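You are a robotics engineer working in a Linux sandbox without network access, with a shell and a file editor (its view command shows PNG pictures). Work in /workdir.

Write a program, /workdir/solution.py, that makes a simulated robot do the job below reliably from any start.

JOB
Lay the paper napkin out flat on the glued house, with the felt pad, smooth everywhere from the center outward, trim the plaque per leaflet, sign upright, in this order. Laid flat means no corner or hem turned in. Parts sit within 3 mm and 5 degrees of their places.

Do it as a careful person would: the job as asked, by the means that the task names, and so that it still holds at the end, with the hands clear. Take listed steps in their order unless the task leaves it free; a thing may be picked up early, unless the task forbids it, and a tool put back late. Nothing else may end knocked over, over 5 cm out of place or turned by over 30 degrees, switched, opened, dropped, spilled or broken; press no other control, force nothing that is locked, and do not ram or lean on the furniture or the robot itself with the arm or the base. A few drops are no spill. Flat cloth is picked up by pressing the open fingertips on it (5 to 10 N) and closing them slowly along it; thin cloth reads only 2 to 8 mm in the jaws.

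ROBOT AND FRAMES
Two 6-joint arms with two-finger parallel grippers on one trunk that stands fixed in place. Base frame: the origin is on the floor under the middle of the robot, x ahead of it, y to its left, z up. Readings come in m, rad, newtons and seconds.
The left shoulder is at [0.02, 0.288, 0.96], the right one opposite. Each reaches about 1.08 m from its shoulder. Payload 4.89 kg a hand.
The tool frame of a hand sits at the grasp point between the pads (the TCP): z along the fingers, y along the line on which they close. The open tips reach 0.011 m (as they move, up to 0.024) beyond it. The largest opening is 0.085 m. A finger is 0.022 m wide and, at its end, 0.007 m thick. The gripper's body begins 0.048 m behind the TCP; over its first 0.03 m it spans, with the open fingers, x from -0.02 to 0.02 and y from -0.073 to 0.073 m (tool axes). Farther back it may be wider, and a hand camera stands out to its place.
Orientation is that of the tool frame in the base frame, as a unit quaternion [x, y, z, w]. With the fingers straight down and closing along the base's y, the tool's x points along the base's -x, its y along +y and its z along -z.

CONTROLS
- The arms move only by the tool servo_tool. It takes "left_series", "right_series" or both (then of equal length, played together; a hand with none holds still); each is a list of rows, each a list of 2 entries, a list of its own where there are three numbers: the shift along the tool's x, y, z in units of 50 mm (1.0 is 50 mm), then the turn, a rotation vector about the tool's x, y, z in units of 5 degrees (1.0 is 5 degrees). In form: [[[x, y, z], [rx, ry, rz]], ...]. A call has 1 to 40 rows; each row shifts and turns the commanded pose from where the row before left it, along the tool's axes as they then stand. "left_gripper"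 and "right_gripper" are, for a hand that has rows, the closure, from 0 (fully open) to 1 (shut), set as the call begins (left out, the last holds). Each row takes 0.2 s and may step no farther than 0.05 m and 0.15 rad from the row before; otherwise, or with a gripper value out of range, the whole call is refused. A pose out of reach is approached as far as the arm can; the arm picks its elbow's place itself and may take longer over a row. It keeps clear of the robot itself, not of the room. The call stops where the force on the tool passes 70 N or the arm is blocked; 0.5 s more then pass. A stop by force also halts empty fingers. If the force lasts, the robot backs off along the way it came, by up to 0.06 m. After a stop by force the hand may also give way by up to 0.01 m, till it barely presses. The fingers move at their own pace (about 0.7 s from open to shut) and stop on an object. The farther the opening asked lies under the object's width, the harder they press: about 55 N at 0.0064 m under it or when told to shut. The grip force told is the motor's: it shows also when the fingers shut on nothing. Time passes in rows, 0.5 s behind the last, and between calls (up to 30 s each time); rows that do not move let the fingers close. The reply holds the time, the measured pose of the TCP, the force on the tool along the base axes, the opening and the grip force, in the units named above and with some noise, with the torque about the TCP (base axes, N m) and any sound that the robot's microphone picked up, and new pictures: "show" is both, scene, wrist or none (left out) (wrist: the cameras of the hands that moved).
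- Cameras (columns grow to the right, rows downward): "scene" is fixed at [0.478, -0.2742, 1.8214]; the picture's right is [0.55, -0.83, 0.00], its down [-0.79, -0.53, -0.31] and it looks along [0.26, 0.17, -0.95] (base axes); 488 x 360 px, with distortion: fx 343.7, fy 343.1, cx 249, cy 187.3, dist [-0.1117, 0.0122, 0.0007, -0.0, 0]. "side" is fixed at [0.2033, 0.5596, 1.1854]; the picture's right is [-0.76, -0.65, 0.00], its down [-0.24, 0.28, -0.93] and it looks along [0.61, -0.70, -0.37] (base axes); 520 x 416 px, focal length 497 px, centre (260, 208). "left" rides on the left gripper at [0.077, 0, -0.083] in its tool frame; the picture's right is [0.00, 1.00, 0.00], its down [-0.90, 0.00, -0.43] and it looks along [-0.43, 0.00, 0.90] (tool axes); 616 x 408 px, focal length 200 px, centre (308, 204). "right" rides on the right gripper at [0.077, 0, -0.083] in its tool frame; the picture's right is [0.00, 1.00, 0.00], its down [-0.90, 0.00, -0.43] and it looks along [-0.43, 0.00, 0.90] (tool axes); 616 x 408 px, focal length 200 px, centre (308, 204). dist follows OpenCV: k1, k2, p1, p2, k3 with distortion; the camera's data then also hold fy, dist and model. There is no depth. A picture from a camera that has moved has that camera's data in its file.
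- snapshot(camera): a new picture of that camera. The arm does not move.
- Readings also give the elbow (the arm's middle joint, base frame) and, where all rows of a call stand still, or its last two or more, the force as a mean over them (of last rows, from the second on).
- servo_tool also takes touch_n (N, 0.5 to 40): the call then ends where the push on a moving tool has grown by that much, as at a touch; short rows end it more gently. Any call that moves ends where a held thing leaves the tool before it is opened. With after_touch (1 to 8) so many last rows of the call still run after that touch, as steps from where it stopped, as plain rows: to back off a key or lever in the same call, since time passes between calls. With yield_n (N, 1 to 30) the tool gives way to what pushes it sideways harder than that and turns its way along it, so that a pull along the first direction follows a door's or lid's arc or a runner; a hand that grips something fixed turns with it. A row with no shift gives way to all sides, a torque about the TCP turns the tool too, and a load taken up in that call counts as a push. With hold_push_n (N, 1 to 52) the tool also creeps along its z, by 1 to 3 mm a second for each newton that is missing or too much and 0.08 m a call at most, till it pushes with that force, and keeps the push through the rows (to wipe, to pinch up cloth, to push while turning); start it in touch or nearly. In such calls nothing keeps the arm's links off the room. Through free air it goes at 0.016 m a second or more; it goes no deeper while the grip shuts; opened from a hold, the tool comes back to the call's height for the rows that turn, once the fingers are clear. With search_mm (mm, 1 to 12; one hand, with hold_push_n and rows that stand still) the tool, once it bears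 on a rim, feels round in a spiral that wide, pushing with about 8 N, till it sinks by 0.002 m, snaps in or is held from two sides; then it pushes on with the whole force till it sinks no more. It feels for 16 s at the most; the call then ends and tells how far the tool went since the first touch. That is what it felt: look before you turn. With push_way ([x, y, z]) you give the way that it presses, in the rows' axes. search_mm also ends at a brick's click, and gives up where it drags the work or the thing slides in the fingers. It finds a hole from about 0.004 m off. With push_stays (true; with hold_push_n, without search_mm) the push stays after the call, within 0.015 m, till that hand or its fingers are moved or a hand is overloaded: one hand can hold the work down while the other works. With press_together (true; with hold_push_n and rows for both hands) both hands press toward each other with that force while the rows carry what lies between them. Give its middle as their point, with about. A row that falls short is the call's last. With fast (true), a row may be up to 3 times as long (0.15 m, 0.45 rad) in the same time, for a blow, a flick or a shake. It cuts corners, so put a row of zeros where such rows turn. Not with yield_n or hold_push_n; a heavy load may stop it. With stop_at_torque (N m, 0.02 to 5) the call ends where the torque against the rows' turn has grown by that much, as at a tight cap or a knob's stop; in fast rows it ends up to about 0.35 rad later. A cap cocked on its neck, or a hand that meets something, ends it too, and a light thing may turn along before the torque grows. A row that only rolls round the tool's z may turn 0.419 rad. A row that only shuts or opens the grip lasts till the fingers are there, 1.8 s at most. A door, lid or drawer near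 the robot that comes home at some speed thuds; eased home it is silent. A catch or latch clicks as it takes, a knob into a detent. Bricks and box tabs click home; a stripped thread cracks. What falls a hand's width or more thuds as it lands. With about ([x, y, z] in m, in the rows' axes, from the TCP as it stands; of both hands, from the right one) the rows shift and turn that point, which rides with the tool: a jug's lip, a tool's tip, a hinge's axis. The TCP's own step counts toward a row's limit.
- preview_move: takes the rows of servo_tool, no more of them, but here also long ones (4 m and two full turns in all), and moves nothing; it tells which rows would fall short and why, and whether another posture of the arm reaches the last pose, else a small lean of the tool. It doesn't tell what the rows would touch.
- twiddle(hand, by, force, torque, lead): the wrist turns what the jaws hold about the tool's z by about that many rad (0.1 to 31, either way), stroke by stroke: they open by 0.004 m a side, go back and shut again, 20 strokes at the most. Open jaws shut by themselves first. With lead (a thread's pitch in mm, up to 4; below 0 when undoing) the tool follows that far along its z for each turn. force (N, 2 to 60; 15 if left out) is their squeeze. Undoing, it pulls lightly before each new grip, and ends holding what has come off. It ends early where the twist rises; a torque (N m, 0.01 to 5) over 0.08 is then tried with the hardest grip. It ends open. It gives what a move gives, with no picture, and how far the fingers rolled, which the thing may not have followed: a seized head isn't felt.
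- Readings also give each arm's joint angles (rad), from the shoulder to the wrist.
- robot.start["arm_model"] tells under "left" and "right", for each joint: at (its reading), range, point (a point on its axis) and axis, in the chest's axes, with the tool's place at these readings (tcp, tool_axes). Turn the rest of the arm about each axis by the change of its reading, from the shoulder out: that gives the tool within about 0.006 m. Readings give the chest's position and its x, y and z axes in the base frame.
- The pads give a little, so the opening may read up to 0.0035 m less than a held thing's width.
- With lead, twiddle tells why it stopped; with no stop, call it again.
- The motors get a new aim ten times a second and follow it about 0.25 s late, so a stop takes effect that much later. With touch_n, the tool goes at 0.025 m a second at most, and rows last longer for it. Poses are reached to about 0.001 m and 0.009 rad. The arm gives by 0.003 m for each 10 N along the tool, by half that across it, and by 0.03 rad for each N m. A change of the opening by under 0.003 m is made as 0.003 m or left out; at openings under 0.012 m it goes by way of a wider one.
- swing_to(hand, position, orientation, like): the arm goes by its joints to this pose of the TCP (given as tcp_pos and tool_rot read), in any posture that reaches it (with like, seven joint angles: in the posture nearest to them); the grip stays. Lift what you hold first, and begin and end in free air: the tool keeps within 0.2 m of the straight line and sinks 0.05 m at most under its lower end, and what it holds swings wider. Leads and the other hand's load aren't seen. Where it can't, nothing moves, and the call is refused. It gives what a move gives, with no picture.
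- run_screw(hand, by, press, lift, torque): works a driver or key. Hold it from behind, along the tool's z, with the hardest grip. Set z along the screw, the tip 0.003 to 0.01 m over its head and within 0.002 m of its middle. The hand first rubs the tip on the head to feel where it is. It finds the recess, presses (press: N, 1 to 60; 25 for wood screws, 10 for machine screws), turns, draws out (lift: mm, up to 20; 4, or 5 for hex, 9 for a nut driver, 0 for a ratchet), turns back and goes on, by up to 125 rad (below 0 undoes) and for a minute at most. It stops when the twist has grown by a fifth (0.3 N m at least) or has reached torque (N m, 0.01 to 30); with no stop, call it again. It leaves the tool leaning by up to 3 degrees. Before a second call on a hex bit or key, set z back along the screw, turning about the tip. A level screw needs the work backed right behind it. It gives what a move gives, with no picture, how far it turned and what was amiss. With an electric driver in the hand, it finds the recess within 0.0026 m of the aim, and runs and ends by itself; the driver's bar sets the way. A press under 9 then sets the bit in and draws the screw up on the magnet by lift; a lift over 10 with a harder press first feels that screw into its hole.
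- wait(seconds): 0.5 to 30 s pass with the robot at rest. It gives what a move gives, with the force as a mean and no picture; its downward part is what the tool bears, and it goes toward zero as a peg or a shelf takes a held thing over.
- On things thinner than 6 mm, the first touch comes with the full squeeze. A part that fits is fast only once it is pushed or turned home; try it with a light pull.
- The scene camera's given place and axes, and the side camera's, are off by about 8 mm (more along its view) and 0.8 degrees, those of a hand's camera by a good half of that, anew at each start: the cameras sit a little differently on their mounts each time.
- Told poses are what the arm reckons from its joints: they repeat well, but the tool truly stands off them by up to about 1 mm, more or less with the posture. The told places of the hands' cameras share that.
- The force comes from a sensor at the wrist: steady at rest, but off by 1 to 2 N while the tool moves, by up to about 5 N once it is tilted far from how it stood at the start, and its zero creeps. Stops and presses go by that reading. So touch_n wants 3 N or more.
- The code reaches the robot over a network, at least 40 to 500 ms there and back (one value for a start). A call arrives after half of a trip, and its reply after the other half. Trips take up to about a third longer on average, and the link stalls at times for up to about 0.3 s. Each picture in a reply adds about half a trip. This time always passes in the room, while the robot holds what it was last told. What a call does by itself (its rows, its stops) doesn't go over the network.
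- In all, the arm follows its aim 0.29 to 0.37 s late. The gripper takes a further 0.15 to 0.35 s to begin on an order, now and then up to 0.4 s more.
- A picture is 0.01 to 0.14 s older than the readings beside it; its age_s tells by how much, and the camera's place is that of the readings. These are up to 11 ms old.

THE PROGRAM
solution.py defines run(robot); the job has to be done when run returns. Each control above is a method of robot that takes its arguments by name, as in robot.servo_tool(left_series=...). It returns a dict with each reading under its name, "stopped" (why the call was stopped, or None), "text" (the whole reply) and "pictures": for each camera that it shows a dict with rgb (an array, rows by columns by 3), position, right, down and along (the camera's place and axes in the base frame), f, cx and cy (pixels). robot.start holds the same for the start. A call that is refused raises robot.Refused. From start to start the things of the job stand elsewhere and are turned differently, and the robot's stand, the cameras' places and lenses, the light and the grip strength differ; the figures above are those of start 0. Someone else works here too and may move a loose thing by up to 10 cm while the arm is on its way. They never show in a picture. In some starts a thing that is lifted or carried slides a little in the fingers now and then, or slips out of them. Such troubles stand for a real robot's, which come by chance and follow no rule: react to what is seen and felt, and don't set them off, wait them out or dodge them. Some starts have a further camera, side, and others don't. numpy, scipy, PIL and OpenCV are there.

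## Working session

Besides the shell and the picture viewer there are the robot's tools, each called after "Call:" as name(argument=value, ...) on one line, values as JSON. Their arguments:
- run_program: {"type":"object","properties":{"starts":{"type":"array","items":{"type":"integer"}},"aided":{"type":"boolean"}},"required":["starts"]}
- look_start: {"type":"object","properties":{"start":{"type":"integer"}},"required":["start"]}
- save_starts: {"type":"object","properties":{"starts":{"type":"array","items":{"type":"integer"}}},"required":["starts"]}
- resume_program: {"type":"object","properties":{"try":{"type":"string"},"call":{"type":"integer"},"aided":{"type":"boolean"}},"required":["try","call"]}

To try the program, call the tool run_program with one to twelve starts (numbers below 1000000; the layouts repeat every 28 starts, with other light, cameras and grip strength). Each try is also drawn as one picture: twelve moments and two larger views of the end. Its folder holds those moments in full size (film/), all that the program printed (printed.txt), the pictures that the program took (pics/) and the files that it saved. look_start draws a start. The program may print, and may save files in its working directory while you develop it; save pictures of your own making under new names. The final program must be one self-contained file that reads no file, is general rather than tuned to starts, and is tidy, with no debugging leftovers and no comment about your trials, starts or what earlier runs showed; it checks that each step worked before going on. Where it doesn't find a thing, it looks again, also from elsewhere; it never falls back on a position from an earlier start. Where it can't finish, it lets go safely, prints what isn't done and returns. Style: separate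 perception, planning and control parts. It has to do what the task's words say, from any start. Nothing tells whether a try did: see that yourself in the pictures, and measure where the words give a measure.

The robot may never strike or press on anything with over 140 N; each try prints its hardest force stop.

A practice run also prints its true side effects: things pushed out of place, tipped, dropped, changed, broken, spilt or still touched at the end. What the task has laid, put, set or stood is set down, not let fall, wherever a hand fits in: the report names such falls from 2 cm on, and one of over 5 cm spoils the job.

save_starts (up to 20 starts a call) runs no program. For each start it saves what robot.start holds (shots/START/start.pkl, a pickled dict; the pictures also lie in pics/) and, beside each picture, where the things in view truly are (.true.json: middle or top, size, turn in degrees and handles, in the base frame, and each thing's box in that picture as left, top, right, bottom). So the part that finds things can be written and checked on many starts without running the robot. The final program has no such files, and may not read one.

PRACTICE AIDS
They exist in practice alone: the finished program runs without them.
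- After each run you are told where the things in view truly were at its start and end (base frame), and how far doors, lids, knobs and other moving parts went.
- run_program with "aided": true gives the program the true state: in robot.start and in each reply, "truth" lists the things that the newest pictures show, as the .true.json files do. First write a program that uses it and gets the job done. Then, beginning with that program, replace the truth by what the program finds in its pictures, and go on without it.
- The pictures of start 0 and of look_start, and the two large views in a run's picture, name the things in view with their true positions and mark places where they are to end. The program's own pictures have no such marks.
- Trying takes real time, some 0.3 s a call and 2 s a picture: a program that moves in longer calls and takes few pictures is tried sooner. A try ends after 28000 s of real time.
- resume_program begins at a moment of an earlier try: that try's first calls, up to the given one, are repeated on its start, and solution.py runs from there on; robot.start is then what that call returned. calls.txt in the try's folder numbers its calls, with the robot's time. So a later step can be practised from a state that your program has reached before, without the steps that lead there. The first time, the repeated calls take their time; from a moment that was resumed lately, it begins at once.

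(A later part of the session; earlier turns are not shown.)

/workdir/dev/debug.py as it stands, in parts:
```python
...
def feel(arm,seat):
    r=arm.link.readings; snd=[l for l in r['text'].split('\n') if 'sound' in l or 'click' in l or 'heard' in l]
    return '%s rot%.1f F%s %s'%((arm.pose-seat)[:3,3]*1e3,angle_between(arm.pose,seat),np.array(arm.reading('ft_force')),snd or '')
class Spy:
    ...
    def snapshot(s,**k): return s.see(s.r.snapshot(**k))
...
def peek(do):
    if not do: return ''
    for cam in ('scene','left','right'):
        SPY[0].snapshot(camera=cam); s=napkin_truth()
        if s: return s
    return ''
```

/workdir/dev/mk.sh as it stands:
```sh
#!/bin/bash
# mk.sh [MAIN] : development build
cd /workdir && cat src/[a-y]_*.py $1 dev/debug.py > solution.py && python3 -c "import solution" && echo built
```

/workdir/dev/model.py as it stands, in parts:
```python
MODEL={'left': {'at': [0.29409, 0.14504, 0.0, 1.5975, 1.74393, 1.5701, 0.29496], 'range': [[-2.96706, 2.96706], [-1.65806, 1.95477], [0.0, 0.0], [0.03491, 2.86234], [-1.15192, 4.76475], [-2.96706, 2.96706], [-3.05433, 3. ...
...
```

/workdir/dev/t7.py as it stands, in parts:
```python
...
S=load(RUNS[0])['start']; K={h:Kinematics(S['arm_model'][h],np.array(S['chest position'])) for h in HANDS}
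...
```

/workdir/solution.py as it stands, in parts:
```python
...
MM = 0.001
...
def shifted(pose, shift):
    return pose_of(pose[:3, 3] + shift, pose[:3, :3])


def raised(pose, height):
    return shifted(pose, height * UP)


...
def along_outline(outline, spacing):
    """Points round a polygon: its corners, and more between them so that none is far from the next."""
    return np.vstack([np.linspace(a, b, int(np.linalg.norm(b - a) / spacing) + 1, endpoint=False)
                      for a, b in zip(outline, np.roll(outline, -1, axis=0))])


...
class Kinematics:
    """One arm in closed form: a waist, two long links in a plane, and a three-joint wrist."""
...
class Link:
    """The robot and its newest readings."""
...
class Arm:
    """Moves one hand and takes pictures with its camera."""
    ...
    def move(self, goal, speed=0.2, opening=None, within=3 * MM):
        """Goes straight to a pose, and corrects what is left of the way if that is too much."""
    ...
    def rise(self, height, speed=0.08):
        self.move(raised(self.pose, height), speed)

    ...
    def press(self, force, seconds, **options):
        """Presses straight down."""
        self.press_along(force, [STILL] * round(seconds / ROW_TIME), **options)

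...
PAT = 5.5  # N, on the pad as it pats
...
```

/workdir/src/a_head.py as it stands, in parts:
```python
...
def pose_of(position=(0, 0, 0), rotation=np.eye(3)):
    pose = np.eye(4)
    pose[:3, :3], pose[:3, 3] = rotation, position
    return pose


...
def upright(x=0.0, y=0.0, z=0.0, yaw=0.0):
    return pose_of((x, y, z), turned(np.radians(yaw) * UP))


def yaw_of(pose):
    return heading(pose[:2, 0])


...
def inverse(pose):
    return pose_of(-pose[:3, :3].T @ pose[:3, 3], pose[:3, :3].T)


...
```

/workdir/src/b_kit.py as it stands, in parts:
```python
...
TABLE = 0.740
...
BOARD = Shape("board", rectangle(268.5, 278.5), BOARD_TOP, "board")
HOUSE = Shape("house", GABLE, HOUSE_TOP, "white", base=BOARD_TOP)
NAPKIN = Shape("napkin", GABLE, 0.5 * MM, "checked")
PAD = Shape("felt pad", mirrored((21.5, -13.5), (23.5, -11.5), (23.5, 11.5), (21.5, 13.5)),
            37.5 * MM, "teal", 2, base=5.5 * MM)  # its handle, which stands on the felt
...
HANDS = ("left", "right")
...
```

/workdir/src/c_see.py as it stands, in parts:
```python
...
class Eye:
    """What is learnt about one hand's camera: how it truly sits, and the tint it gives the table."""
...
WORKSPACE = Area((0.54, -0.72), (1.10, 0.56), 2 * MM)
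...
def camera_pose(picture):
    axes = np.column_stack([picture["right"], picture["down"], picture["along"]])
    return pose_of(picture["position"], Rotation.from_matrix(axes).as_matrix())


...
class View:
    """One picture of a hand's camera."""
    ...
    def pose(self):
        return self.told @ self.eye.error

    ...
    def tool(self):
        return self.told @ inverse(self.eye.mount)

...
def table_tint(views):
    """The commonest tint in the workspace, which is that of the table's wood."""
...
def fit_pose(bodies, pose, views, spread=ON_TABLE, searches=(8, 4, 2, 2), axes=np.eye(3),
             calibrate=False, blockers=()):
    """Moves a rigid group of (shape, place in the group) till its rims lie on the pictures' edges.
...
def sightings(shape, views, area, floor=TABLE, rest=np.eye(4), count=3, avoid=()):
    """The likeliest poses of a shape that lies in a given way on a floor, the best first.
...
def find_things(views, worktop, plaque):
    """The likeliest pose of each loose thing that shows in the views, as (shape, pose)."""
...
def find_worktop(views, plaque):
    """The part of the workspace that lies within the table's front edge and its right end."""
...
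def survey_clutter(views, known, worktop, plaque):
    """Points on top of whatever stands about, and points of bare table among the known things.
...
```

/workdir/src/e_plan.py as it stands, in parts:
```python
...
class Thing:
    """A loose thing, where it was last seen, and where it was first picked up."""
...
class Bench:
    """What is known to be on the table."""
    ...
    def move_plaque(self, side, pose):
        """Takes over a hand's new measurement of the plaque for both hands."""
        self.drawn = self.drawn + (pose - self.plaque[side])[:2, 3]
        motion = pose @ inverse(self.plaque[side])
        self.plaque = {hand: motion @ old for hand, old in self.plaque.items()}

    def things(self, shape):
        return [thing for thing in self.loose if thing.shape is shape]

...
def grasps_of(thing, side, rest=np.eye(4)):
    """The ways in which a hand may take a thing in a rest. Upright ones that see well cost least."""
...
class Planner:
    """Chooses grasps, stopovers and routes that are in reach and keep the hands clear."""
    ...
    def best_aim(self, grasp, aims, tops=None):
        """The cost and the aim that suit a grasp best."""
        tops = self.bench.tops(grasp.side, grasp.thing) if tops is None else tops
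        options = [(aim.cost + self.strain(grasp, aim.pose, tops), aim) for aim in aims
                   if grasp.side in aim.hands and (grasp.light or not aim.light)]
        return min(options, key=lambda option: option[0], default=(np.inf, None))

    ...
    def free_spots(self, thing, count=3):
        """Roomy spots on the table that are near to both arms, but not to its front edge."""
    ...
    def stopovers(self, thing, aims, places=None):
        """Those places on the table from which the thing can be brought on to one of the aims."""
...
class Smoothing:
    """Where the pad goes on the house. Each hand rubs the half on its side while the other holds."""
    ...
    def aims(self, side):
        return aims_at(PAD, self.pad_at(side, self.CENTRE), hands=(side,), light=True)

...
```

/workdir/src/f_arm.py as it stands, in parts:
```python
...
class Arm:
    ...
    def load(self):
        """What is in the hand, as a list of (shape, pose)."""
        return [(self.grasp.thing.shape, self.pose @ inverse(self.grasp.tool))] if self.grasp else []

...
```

View /workdir/v/b.png

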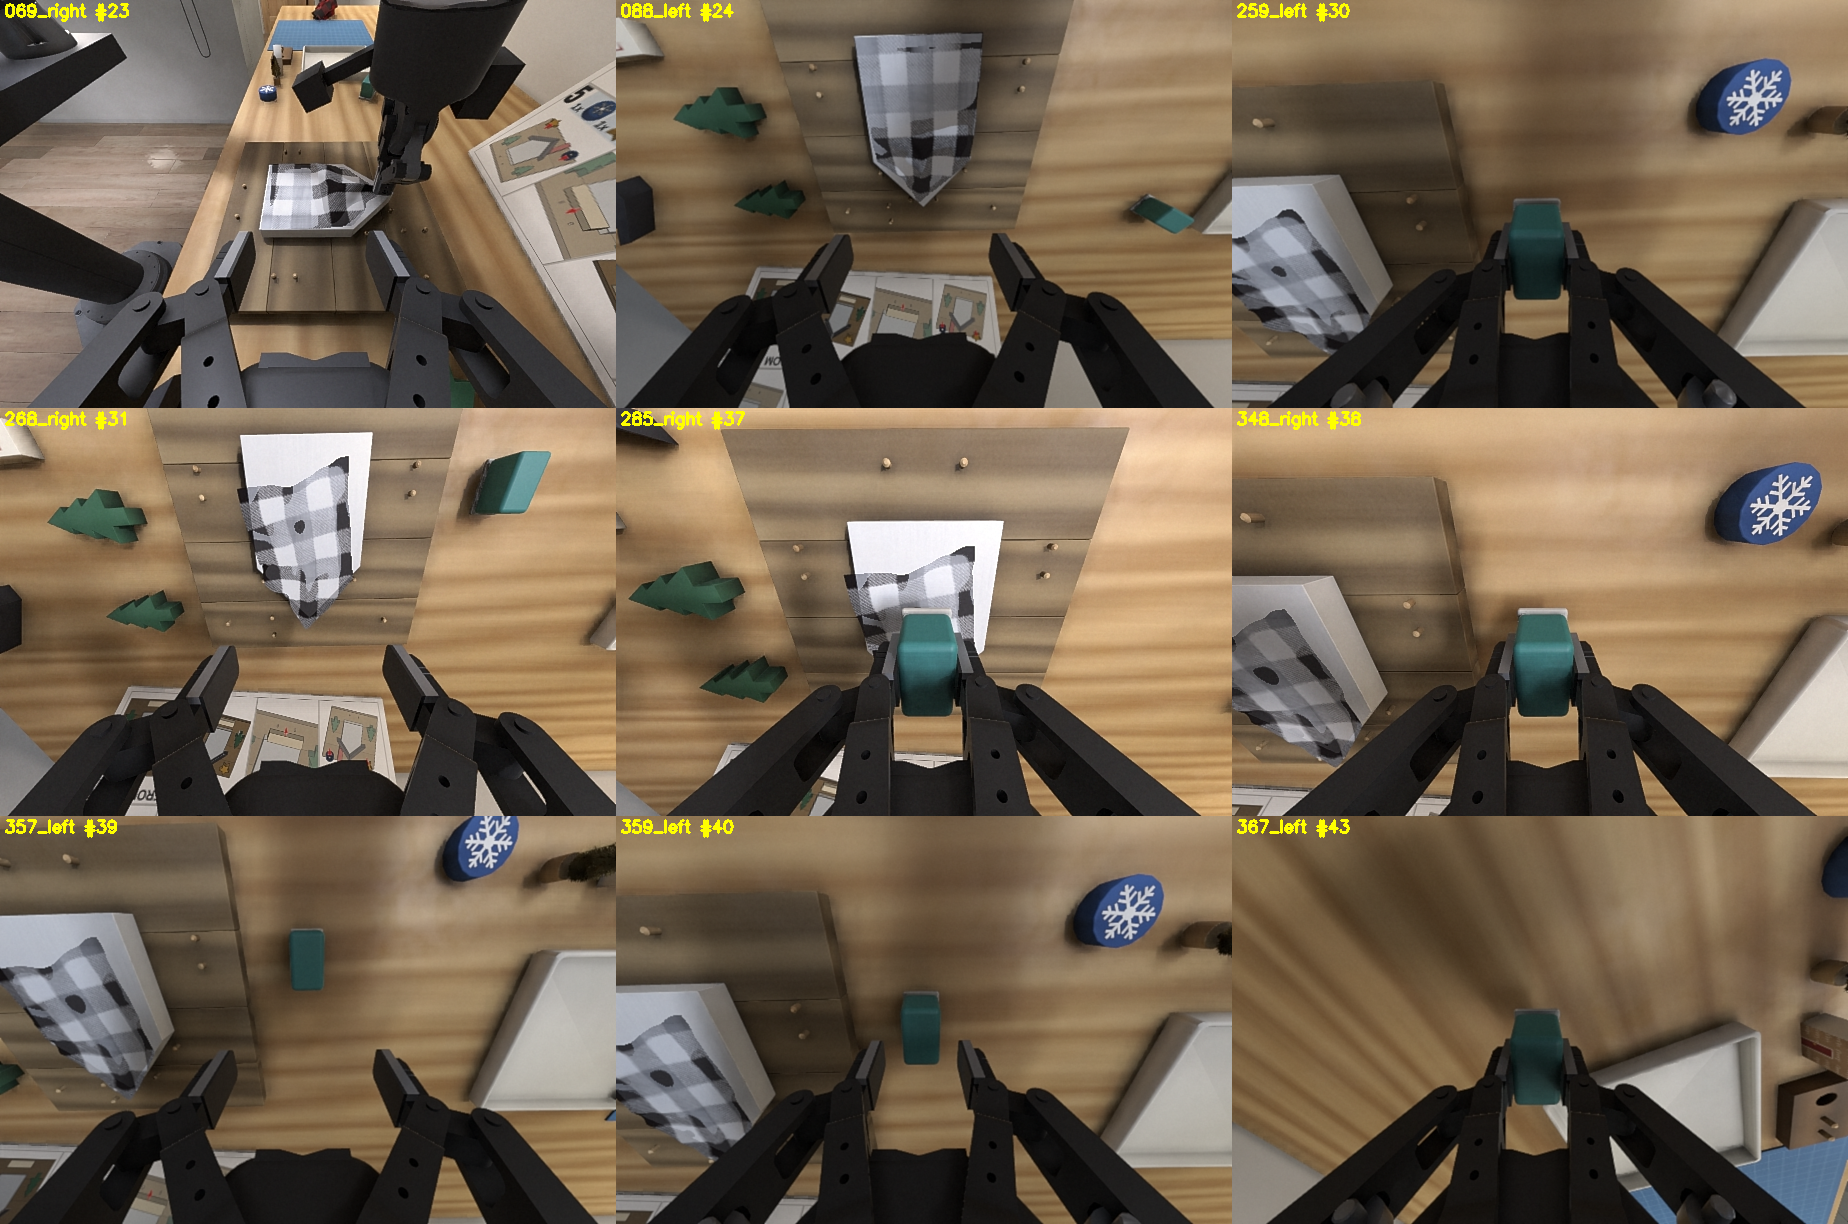

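View /workdir/v/a.png

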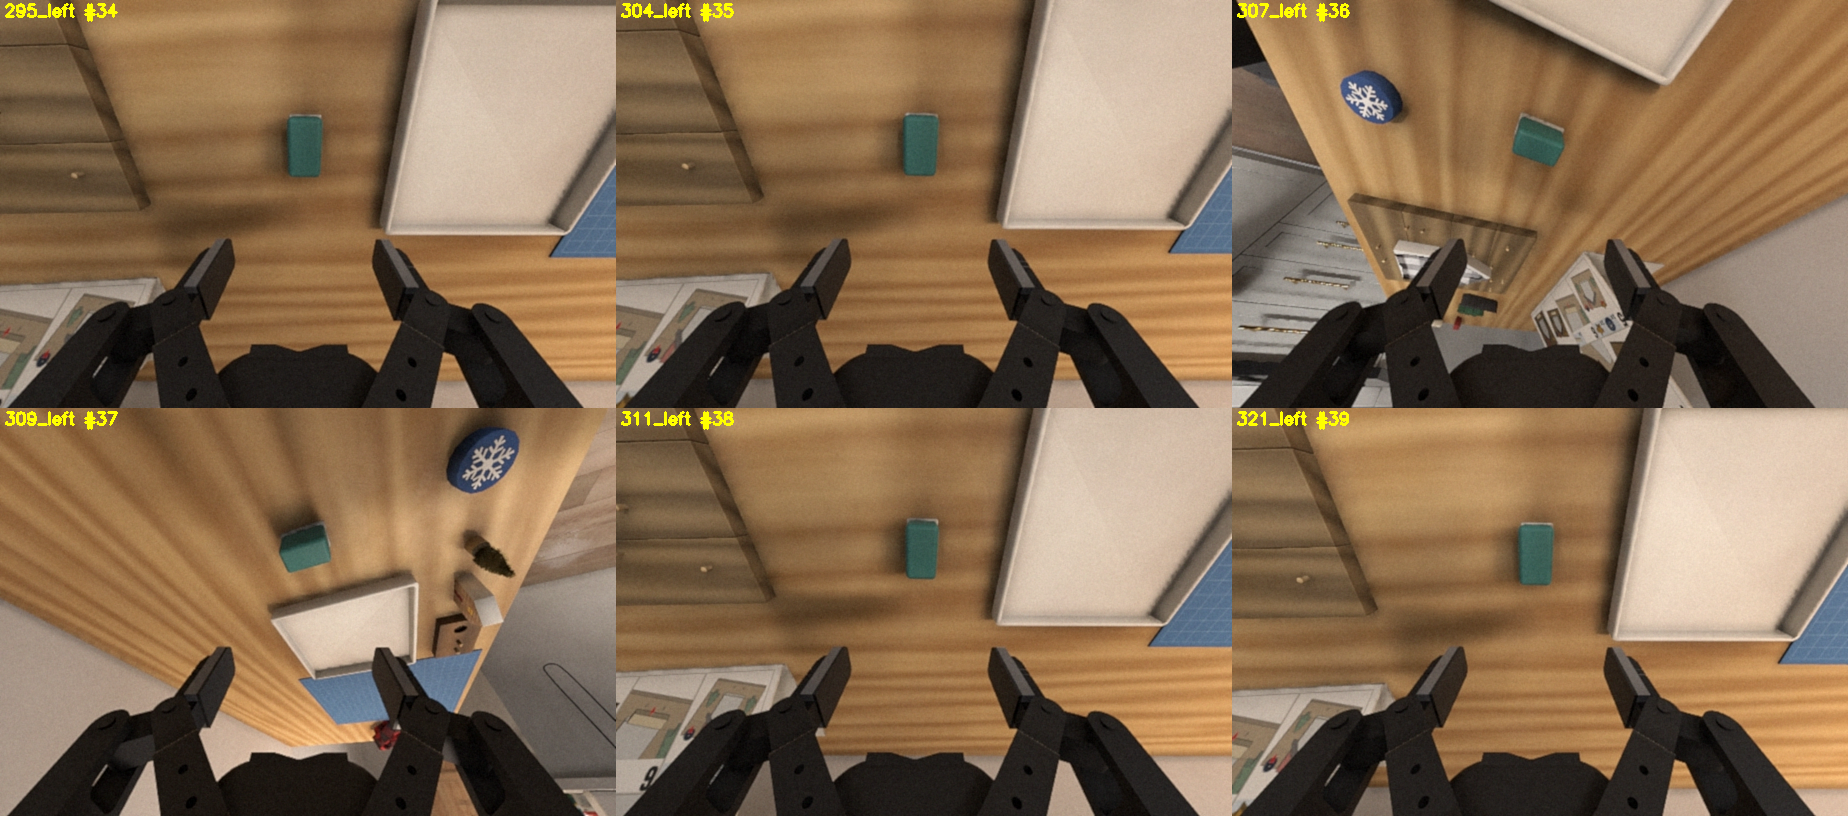

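```bash
cd /workdir; cat runs/090_start211/pics/282_left.json | tr -d '\n ' | cut -c1-500; echo; head -12 dev/t7.py | cut -c1-200; cat > dev/t45.py <<'E'
exec(open('dev/t7.py').read().split("if __name__")[0])
def note(*a): pass
import json,os
def picviews(run):
    F=sorted(glob.glob('/workdir/runs/%s/pics/*.png'%run))[4:]; S=pickle.load(open('/workdir/shots/0/start.pkl','rb')); eyes={}
    for h in HANDS:
        P=pose_of(S[h+'_tcp_pos'],Rotation.from_quat(S[h+'_tool_rot']).as_matrix()); eyes[h]=Eye(inverse(P)@camera_pose(S['pictures'][h]))
    def get(i,opening=.085):
        f=F[i-4]; j=json.load(open(f[:-4]+'.json')); h=f.split('_')[-1][:-4]; j=dict(j,rgb=cv2.imread(f)[...,::-1])
        v=View(j,eyes[h],opening); v.side=h; return v
    return eyes,get
def picbench(run):
    eyes,get=picviews(run); V=[get(i) for i in range(4,20)]; V6=V[:6]; I=np.eye(4); P={}
    for h in HANDS: eyes[h].wood=table_tint([v for v in V6 if v.side==h])
    f=sightings(HOUSE,V6,WORKSPACE,count=2)[0]
    for h in HANDS:
        own=[v for v in V[6:] if v.side==h]
        g=fit_pose([(HOUSE,I)],f.pose,own,searches=(16,8,4,2),calibrate=True)
        P[h]=fit_pose([(HOUSE,I),(BOARD,I)],g.pose,own+[v for v in V6 if v.side==h],searches=(4,2,2),calibrate=True).pose
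    top=find_worktop(V6,P['left']); F=find_things(V6,top,P['left'])
    B=Bench(P,[Thing(*x) for x in F],top,*survey_clutter(V6,[(BOARD,P['left']),(HOUSE,P['left']),*F],top,P['left']))
    return B,Planner(B,K),get
if __name__=='__main__':
    B,pl,get=picbench('090_start211'); print(get(32).tool[:3,3],B.worktop)
    B.loose.remove(B.things(NAPKIN)[0]); B.move_plaque('left',upright(.826,-.021,TABLE,-89)); pad=B.things(PAD)[0]; sm=Smoothing(B,K)
    print([s for s in pl.free_spots(pad,12)])
    print([(a.pose[:2,3],round(yaw_of(a.pose)),round(a.cost,1)) for a in pl.stopovers(pad,sm.aims('right'))][:8])
    g=[g for g in grasps_of(pad,'right') if g.light]; print([pl.best_aim(x,sm.aims('right'))[0] for x in g])
E
python3 dev/t45.py
```

```text
{"position":[0.8173,0.2904,0.8912],"right":[0.0079,1.0,-0.001],"down":[0.9036,-0.0068,0.4283],"along":[0.4283,-0.0042,-0.9036],"f":200.3,"cx":308.0,"cy":204.0,"age_s":0.042}

exec(open('dev/lib.py').read())
sys.path.insert(0,'tools'); from truth import things
S=load(RUNS[0])['start']; K={h:Kinematics(S['arm_model'][h],np.array(S['chest position'])) for h in HANDS}
def bench_of(k):
    T=things(k); P=truth_pose(T['plaque'])
    loose=[Thing(NAMES[t['name']],truth_pose(t)) for t in T.values() if t['name'] in NAMES and t['name'] not in('plaque','paper napkin')]
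    g=Area((0.61,-0.47),(1.1,0.5),0.005).points.reshape(-1,2)
    return Bench({h:P for h in HANDS},loose,WORKSPACE,np.array([[0.68,0.41,0.81]]),g),T
def real_bench(k,V=None):
    import os
    B,T=bench_of(k); f='/workdir/exp/clutter%d.pkl'%k
    if not os.path.exists(f):
[0.895  0.2891 0.8087] Area(low=(np.float64(0.6550000000000001), np.float64(-0.5749999999999997)), high=(1.1, 0.56), cell=0.002)
[array([0.79 , 0.175]), array([0.825, 0.25 ]), array([0.895, 0.18 ]), array([ 0.72 , -0.225]), array([0.895, 0.29 ]), array([1.   , 0.165]), array([ 1.02, -0.02]), array([0.965, 0.24 ]), array([ 1.005, -0.205]), array([ 1.025, -0.125]), array([ 0.855, -0.395]), array([ 0.785, -0.46 ])]
[]
[np.float64(0.012017289751519769), np.float64(0.012017289751519769), np.float64(0.012017289751519783), np.float64(0.012017289751519783)]
```

```bash
cd /workdir; ls runs/090_start207/film; python3 - <<'E'
import cv2,glob,numpy as np
F=sorted(glob.glob('runs/090_start207/film/*.png')); I=[cv2.imread(f) for f in F[3:9]]; print(I[0].shape)
h,w=I[0].shape[:2]
C=[cv2.resize(i[int(h*.3):int(h*.7),int(w*.33):int(w*.67)],(560,480),interpolation=cv2.INTER_CUBIC) for i in I]
cv2.imwrite('v/a.png',np.vstack([np.hstack(C[:3]),np.hstack(C[3:])]))
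E
sed -n 83,232p runs/090_start207/calls.txt | awk '{d=$2-p; p=$2; printf "%s:%.1f ",$1,d}'
```

```text
00_0s.png
01_45s.png
02_91s.png
03_132s.png
04_183s.png
05_258s.png
06_319s.png
07_440s.png
08_606s.png
09_748s.png
10_874s.png
11_977s.png
(400, 640, 3)
83:151.6 84:1.2 85:1.3 86:2.1 87:1.2 88:1.2 89:1.2 90:1.3 91:2.1 92:1.3 93:1.5 94:1.3 95:2.1 96:1.3 97:1.5 98:1.3 99:2.1 100:1.3 101:1.5 102:1.2 103:2.1 104:1.3 105:1.3 106:1.3 107:2.1 108:1.3 109:1.3 110:1.3 111:2.1 112:1.3 113:1.4 114:1.3 115:2.1 116:1.3 117:1.3 118:1.3 119:2.1 120:1.3 121:1.5 122:1.3 123:2.1 124:1.2 125:1.7 126:1.3 127:2.1 128:1.3 129:1.7 130:1.3 131:2.1 132:1.3 133:1.1 134:1.7 135:1.4 136:2.1 137:1.3 138:1.9 139:1.3 140:2.1 141:1.3 142:1.7 143:1.3 144:2.1 145:1.3 146:1.7 147:1.3 148:2.0 149:1.3 150:1.3 151:1.3 152:2.1 153:1.3 154:2.1 155:1.3 156:2.1 157:1.3 158:1.2 159:1.3 160:2.1 161:1.3 162:1.7 163:1.3 164:2.1 165:1.3 166:2.3 167:1.3 168:2.1 169:1.4 170:2.0 171:4.2 172:1.7 173:1.7 174:1.3 175:1.8 176:1.7 177:1.6 178:1.3 179:2.1 180:2.7 181:1.1 182:1.5 183:1.3 184:2.1 185:3.1 186:1.1 187:1.5 188:1.3 189:2.0 190:3.1 191:1.1 192:1.5 193:1.3 194:2.1 195:4.1 196:1.1 197:1.7 198:1.3 199:2.1 200:3.3 201:1.1 202:1.5 203:1.3 204:2.1 205:3.5 206:1.1 207:1.6 208:1.3 209:2.1 210:3.7 211:1.1 212:1.7 213:1.3 214:2.1 215:1.5 216:3.1 217:1.3 218:1.7 219:3.9 220:1.1 221:8.0 222:0.1 223:2.2 224:1.7 225:1.9 226:1.5 227:1.1 228:3.5 229:4.1 230:0.0 231:1.4 232:0.1 
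```

View /workdir/v/a.png

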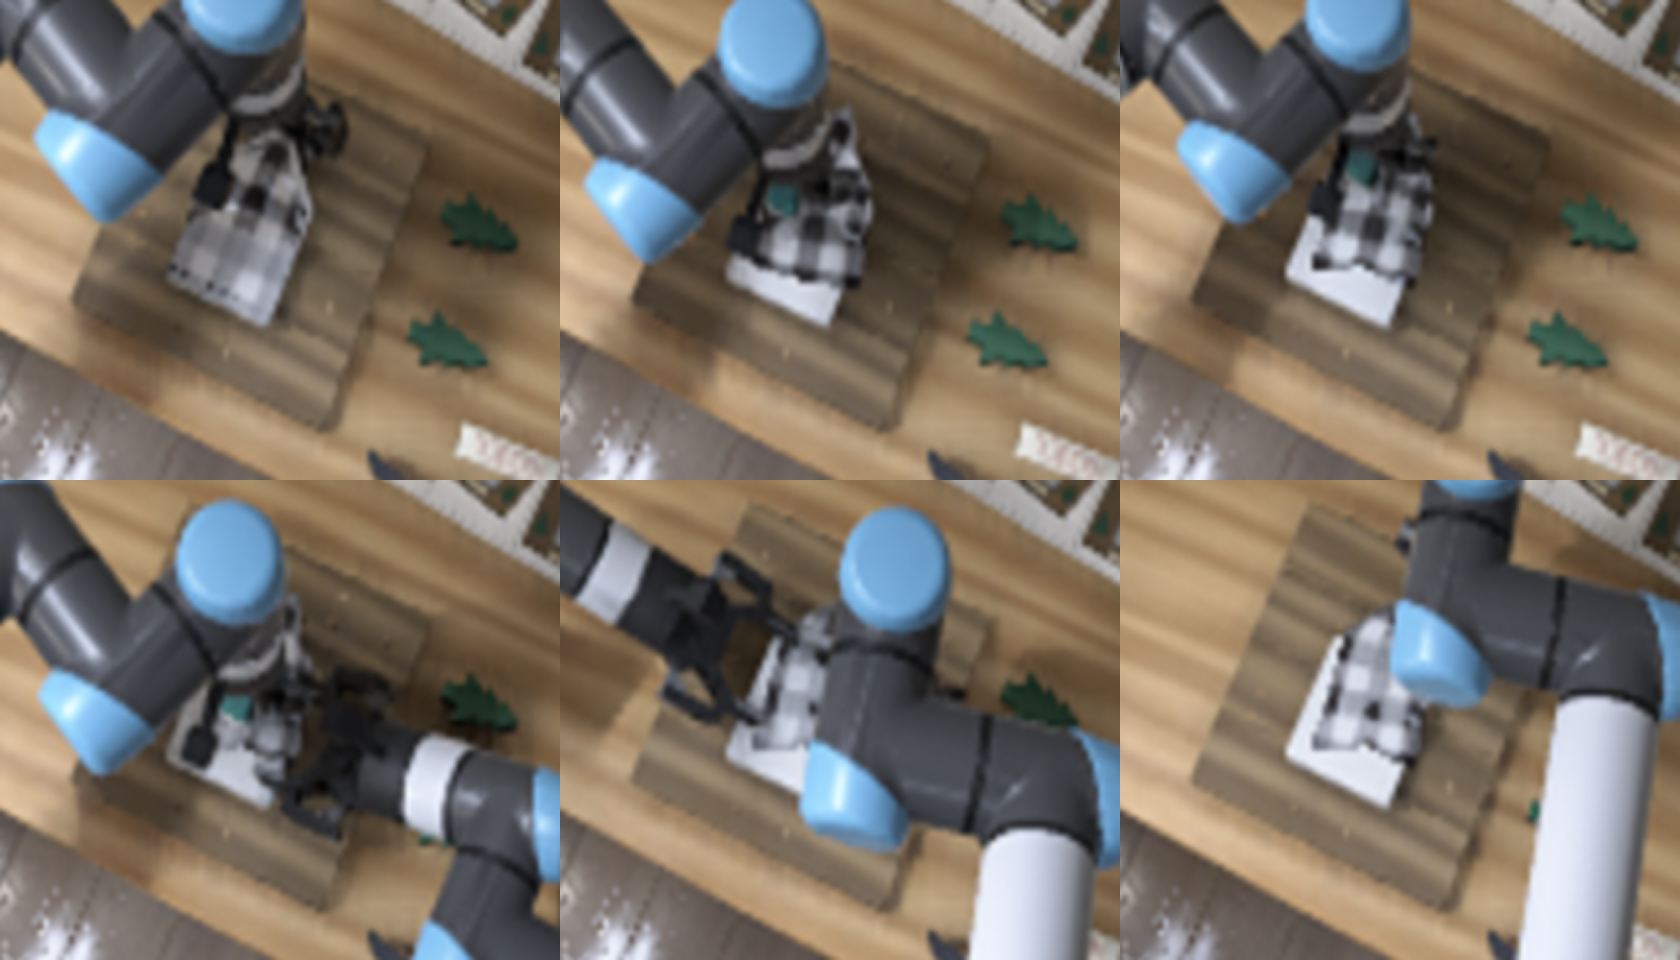

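```bash
cd /workdir; cp solution.py final_1632.py; cat > dev/x_5.py <<'E'
def mkarm(robot,link,side):
    S=pickle.load(open('/workdir/shots/0/start.pkl','rb')) if 0 else None
    a=Arm.__new__(Arm); a.link,a.side,a.grasp=link,side,None
    a.kinematics=Kinematics(MODEL[side],np.array([0,0,.9601])); return a
def run(robot):
    link=Link(robot); arm=mkarm(robot,link,'left'); c=raised(arm.pose,-.02); P=upright(yaw=-89)
    ends=along_outline(Smoothing.RIM,50*MM)-Smoothing.CENTRE
    spots=sorted([0*ends[0],*0.5*ends,*0.92*ends],key=np.linalg.norm)
    def look(tag,pic=False):
        if pic:
            for cam in ('side','right'):
                try: cv2.imwrite('%s_%s.png'%(tag,cam),robot.snapshot(camera=cam)['pictures'][cam]['rgb'][...,::-1])
                except Exception as e: pass
        print(tag,peek(1),feel(arm,c),'%.4f %.1f'%(arm.opening,arm.squeeze))
    look('s',True)
    for k,s in enumerate(spots[:7]):
        pose=shifted(c,P[:3,:2]@s)
        if k: arm.move(raised(pose,.02),.1); look('%d_over'%k)
        arm.move(raised(pose,.003),.05); arm.press(PAT,1.4)
        arm.rise(.02); look('%d_up'%k,k<4)
E
python3 - <<'E'
import pickle
S=pickle.load(open('/workdir/shots/0/start.pkl','rb'))
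import json,numpy as np
open('/workdir/dev/model.py','w').write('MODEL='+json.dumps(S['arm_model'],default=lambda x:np.asarray(x).tolist())+'\n')
E
cat dev/model.py dev/x_5.py > /tmp/x.py; dev/mk.sh /tmp/x.py
```

```text
Traceback (most recent call last):
  File "<string>", line 1, in <module>
    import solution
  File "/workdir/solution.py", line 2551, in <module>
    MODEL={"left": {"at": [0.29409, 0.14504, 0.0, 1.5975, 1.74393, 1.5701, 0.29496], "range": [[-2.96706, 2.96706], [-1.65806, 1.95477], [0.0, 0.0], [0.03491, 2.86234], [-1.15192, 4.76475], [-2.96706, 2.96706], [-3.05433, 3.05433]], "point": [[0.06, 0.42, 0.0], [0.02, 0.2879, 0.0], [0.02, 0.2879, 0.0], [0.1167, 0.3955, 0.4205], [0.4864, 0.2836, 0.3536], [0.4496, 0.162, 0.3536], [0.5454, 0.1329, 0.2537]], "axis": [[0.0, 0.0, -1.0], [0.2898, 0.9571, 0.0], [0.0, 0.0, 0.0], [0.2898, 0.9571, 0.0], [-0.2898, -0.9571, 0.0], [0.9571, -0.2898, 0.0015], [-0.0013, 0.001, 1.0]], "slides": [false, false, false, false, false, false, false], "tcp": [0.5456, 0.1328, 0.1117], "tool_axes": [[-1.0, -0.001, -0.0013], [-0.001, 1.0, -0.001], [0.0013, -0.001, -1.0]]}, "right": {"at": [-0.2234, -0.02042, 0.0, 1.93522, 1.9148, 1.57132, -0.22305], "range": [[-2.96706, 2.96706], [-1.65806, 1.95477], [0.0, 0.0], [0.03491, 2.86234], [-1.15192, 4.76475], [-2.96706, 2.96706], [-3.05433, 3.05433]], "point": [[0.06, -0.42, 0.0], [0.0906, -0.2854, 0.0], [0.0906, -0.2854, 0.0], [0.0531, -0.4113, 0.4249], [0.413, -0.493, 0.2926], [0.4411, -0.3692, 0.2926], [0.5386, -0.3913, 0.1926]], "axis": [[0.0, 0.0, 1.0], [0.2215, 0.9752, 0.0], [0.0, 0.0, 0.0], [0.2215, 0.9752, 0.0], [-0.2215, -0.9752, 0.0], [-0.9752, 0.2215, 0.0002], [-0.0003, -0.0004, -1.0]], "slides": [false, false, false, false, false, false, false], "tcp": [0.5385, -0.3914, 0.0506], "tool_axes":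 [[-1.0, 0.0003, 0.0003], [0.0003, 1.0, -0.0004], [-0.0003, -0.0004, -1.0]]}}
                                                                                                                                                                                                                                                                                                                                                                                                                                                                                                                                                                                                         ^^^^^
NameError: name 'false' is not defined. Did you mean: 'False'?
```

Call:
resume_program(try="090_start207", call=84, aided=true)

```text
start 207: the program crashed; ended at 153 s after 0 calls; force stops 0; side effects: none; picture: runs/091_start207/film.png
truly, at the start (base frame, m): paper napkin middle [0.732, 0.172, 0.741], its own corners [[0.664, 0.226, 0.74], [0.664, 0.118, 0.74], [0.772, 0.118, 0.74], [0.773, 0.226, 0.741]], 100% lying open; glued house top [0.781, -0.044, 0.778], turned -89.0 degrees; felt pad middle [0.904, 0.295, 0.759], turned -116.0 degrees; plaque middle [0.793, -0.044, 0.759], turned -89.0 degrees; roof slat middle [0.642, -0.283, 0.756], turned -102.0 degrees; roof slat middle [0.899, -0.447, 0.756], turned 148.0 degrees; chimney middle [0.679, -0.514, 0.755], turned -179.0 degrees; flat tree middle [0.772, -0.264, 0.753], turned -176.0 degrees; flat tree middle [0.88, -0.253, 0.753], turned -179.0 degrees; star middle [0.645, -0.425, 0.75], turned -101.0 degrees; snowflake disc middle [0.664, 0.284, 0.75], turned -62.0 degrees; noel sign middle [0.71, -0.354,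 0.75], turned 95.0 degrees; gold tree middle [0.677, 0.357, 0.772], turned 180.0 degrees; tiny house middle [0.677, 0.425, 0.773], turned -84.0 degrees
truly, at the end (base frame, m): paper napkin middle [0.776, -0.043, 0.78], its own corners [[0.707, 0.009, 0.778], [0.71, -0.099, 0.778], [0.816, -0.091, 0.785], [0.816, 0.01, 0.78]], 100% lying open; glued house top [0.781, -0.044, 0.778], turned -89.0 degrees; felt pad middle [0.781, -0.044, 0.818], turned -180.0 degrees; plaque middle [0.793, -0.044, 0.759], turned -89.0 degrees; roof slat middle [0.642, -0.283, 0.756], turned -102.0 degrees; roof slat middle [0.899, -0.447, 0.756], turned 148.0 degrees; chimney middle [0.679, -0.514, 0.755], turned -179.0 degrees; flat tree middle [0.772, -0.264, 0.753], turned -176.0 degrees; flat tree middle [0.88, -0.253, 0.753], turned -179.0 degrees; star middle [0.645, -0.425, 0.75], turned -101.0 degrees; snowflake disc middle [0.664, 0.284, 0.75], turned -62.0 degrees; noel sign middle [0.71, -0.354, 0.75], turned 95.0 degrees; leaflet middle [1.131, -0.133, 0.873], turned -94.0 degrees; gold tree middle [0.677, 0.357, 0.772], turned 180.0 degrees
robot_link.py", line 74, in <module>
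          ~~~~~~~~~~~~~~^^^^^^^^^^^^^^^
  File "<frozen runpy>", line 294, in run_path
  File "<frozen runpy>", line 98, in _run_module_code
  File "<frozen runpy>", line 88, in _run_code
  File "solution.py", line 2551, in <module>
    MODEL={"left": {"at": [0.29409, 0.14504, 0.0, 1.5975, 1.74393, 1.5701, 0.29496], "range": [[-2.96706, 2.96706], [-1.65806, 1.95477], [0.0, 0.0], [0.03491, 2.86234], [-1.15192, 4.76475], [-2.96706, 2.96706], [-3.05433, 3.05433]], "point": [[0.06, 0.42, 0.0], [0.02, 0.2879, 0.0], [0.02, 0.2879, 0.0], [0.1167, 0.3955, 0.4205], [0.4864, 0.2836, 0.3536], [0.4496, 0.162, 0.3536], [0.5454, 0.1329, 0.2537]], "axis": [[0.0, 0.0, -1.0], [0.2898, 0.9571, 0.0], [0.0, 0.0, 0.0], [0.2898, 0.9571, 0.0], [-0.2898, -0.9571, 0.0], [0.9571, -0.2898, 0.0015], [-0.0013, 0.001, 1.0]], "slides": [false, false, false, false, false, false, false], "tcp": [0.5456, 0.1328, 0.1117], "tool_axes": [[-1.0, -0.001, -0.0013], [-0.001, 1.0, -0.001], [0.0013, -0.001, -1.0]]}, "right": {"at": [-0.2234, -0.02042, 0.0, 1.93522, 1.9148, 1.57132, -0.22305], "range": [[-2.96706, 2.96706], [-1.65806, 1.95477], [0.0, 0.0], [0.03491, 2.86234], [-1.15192, 4.76475], [-2.96706, 2.96706], [-3.05433, 3.05433]], "point": [[0.06, -0.42, 0.0], [0.0906, -0.2854, 0.0], [0.0906, -0.2854, 0.0], [0.0531, -0.4113, 0.4249], [0.413, -0.493, 0.2926], [0.4411, -0.3692, 0.2926], [0.5386, -0.3913, 0.1926]], "axis": [[0.0, 0.0, 1.0], [0.2215, 0.9752, 0.0], [0.0, 0.0, 0.0], [0.2215, 0.9752, 0.0], [-0.2215, -0.9752, 0.0], [-0.9752, 0.2215, 0.0002], [-0.0003, -0.0004, -1.0]], "slides": [false, false, false, false, false, false, false], "tcp": [0.5385, -0.3914, 0.0506], "tool_axes": [[-1.0, 0.0003, 0.0003], [0.0003, 1.0, -0.0004], [-0.0003, -0.0004, -1.0]]}}
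                                                                                                                                                                                                                                                                                                                                                                                                                                                                                                                                                                                                         ^^^^^
NameError: name 'false' is not defined. Did you mean: 'False'?
```

```bash
cd /workdir; sed -i 's/false/False/g' dev/model.py; cat dev/model.py dev/x_5.py > /tmp/x.py; dev/mk.sh /tmp/x.py 2>&1 | tail -1 | cut -c1-200
```

```text
built
```

Call:
resume_program(try="090_start207", call=84, aided=true)

```text
start 207: the program ran to its end; ended at 196 s after 51 calls; force stops 0; side effects: none; picture: runs/092_start207/film.png
truly, at the start (base frame, m): paper napkin middle [0.732, 0.172, 0.741], its own corners [[0.664, 0.226, 0.74], [0.664, 0.118, 0.74], [0.772, 0.118, 0.74], [0.773, 0.226, 0.741]], 100% lying open; glued house top [0.781, -0.044, 0.778], turned -89.0 degrees; felt pad middle [0.904, 0.295, 0.759], turned -116.0 degrees; plaque middle [0.793, -0.044, 0.759], turned -89.0 degrees; roof slat middle [0.642, -0.283, 0.756], turned -102.0 degrees; roof slat middle [0.899, -0.447, 0.756], turned 148.0 degrees; chimney middle [0.679, -0.514, 0.755], turned -179.0 degrees; flat tree middle [0.772, -0.264, 0.753], turned -176.0 degrees; flat tree middle [0.88, -0.253, 0.753], turned -179.0 degrees; star middle [0.645, -0.425, 0.75], turned -101.0 degrees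; snowflake disc middle [0.664, 0.284, 0.75], turned -62.0 degrees; noel sign middle [0.71, -0.354, 0.75], turned 95.0 degrees; gold tree middle [0.677, 0.357, 0.772], turned 180.0 degrees; tiny house middle [0.677, 0.425, 0.773], turned -84.0 degrees
truly, at the end (base frame, m): paper napkin middle [0.776, -0.044, 0.78], its own corners [[0.706, 0.008, 0.782], [0.71, -0.1, 0.778], [0.816, -0.091, 0.784], [0.814, 0.007, 0.793]], 100% lying open; glued house top [0.781, -0.044, 0.778], turned -89.0 degrees; felt pad middle [0.809, -0.033, 0.815], turned -180.0 degrees; plaque middle [0.793, -0.044, 0.759], turned -89.0 degrees; roof slat middle [0.642, -0.283, 0.756], turned -102.0 degrees; roof slat middle [0.899, -0.447, 0.756], turned 148.0 degrees; chimney middle [0.679, -0.514, 0.755], turned -179.0 degrees; flat tree middle [0.772, -0.264, 0.753], turned -176.0 degrees; flat tree middle [0.88, -0.253, 0.753], turned -179.0 degrees; star middle [0.645, -0.425, 0.75], turned -101.0 degrees; snowflake disc middle [0.664, 0.284, 0.75], turned -62.0 degrees; noel sign middle [0.71, -0.354, 0.75], turned 95.0 degrees; leaflet middle [1.131, -0.133, 0.873], turned -94.0 degrees; gold tree middle [0.677, 0.357, 0.772], turned 180.0 degrees
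s nap d[-1.7 -0.7] rot-0 L[ 0 -1 -7  1] z[0 0 7 2] top11 open1.0 [ 0.  0. 20.] rot0.0 F[-0.3  0.3  1.3]  0.0280 2.0
0_up nap d[-0.9 -2. ] rot0 L[ 0 -3 -9  0] z[ 5  0 10 15] top15 open1.0 [ 0.   0.1 16.5] rot0.0 F[-0.6 -0.3  0.1]  0.0280 1.4
1_over nap d[-0.9 -2. ] rot0 L[ 0 -3 -9  0] z[ 5  0 10 15] top15 open1.0 [ -7.2 -21.1  19.7] rot0.1 F[-0.5  0.5  0.1]  0.0280 1.8
1_up nap d[-0.9 -2. ] rot0 L[ 0 -3 -9  1] z[ 4  0 11 15] top16 open1.0 [ -6.4 -21.6  16.3] rot0.1 F[-0.5  0.2 -0.4]  0.0280 2.1
2_over nap d[-0.9 -2. ] rot0 L[ 0 -3 -9  1] z[ 4  0 11 15] top16 open1.0 [-7.4 21.2 20.3] rot0.1 F[-0.9  0.   0.1]  0.0280 1.9
2_up nap d[-1.1 -2. ] rot0 L[ 0 -3 -8  0] z[ 3  0 11 13] top16 open1.0 [-7.7 21.4 17. ] rot0.2 F[ 0.4 -0.6  0. ]  0.0280 1.8
3_over nap d[-1.1 -2. ] rot0 L[ 0 -3 -8  0] z[ 3  0 11 13] top16 open1.0 [ 14.3 -21.7  19.5] rot0.1 F[-0.3  0.4  0.4]  0.0280 1.7
3_up nap d[-1.3 -1.2] rot1 L[ 0  0 -9  1] z[ 3  0  6 15] top16 open1.0 [ 16.  -20.6  16.6] rot0.1 F[-0.1  0.1  0.4]  0.0280 2.2
4_over nap d[-1.3 -1.2] rot1 L[ 0  0 -9  1] z[ 3  0  6 15] top16 open1.0 [14.9 20.9 20.8] rot0.2 F[-0.7 -0.1  0.5]  0.0280 1.7
4_up nap d[-0.9 -1.5] rot1 L[  0  -1 -10   1] z[ 4  0  6 15] top15 open1.0 [14.7 21.8 16.9] rot0.2 F[-0.1 -0.6  0.2]  0.0280 1.7
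5_over nap d[-0.9 -1.5] rot1 L[  0  -1 -10   1] z[ 4  0  6 15] top15 open1.0 [26.4 -9.9 20. ] rot0.4 F[-0.3  0.3  0.8]  0.0280 2.0
5_up nap d[-0.9 -1.5] rot1 L[  0  -1 -10   1] z[ 4  0  6 15] top15 open1.0 [ 28.1 -10.8  16.9] rot0.5 F[-0.1  0.3  0.4]  0.0280 1.8
6_over nap d[-0.9 -1.5] rot1 L[  0  -1 -10   1] z[ 4  0  6 15] top15 open1.0 [25.8 11.7 20. ] rot0.1 F[0.  0.  0.7]  0.0280 1.9
6_up nap d[-0.9 -1.5] rot1 L[  0  -1 -10   1] z[ 4  0  6 15] top15 open1.0 [27.6 11.  16.6] rot0.4 F[-0.5  0.3  0.1]  0.0280 1.4
```

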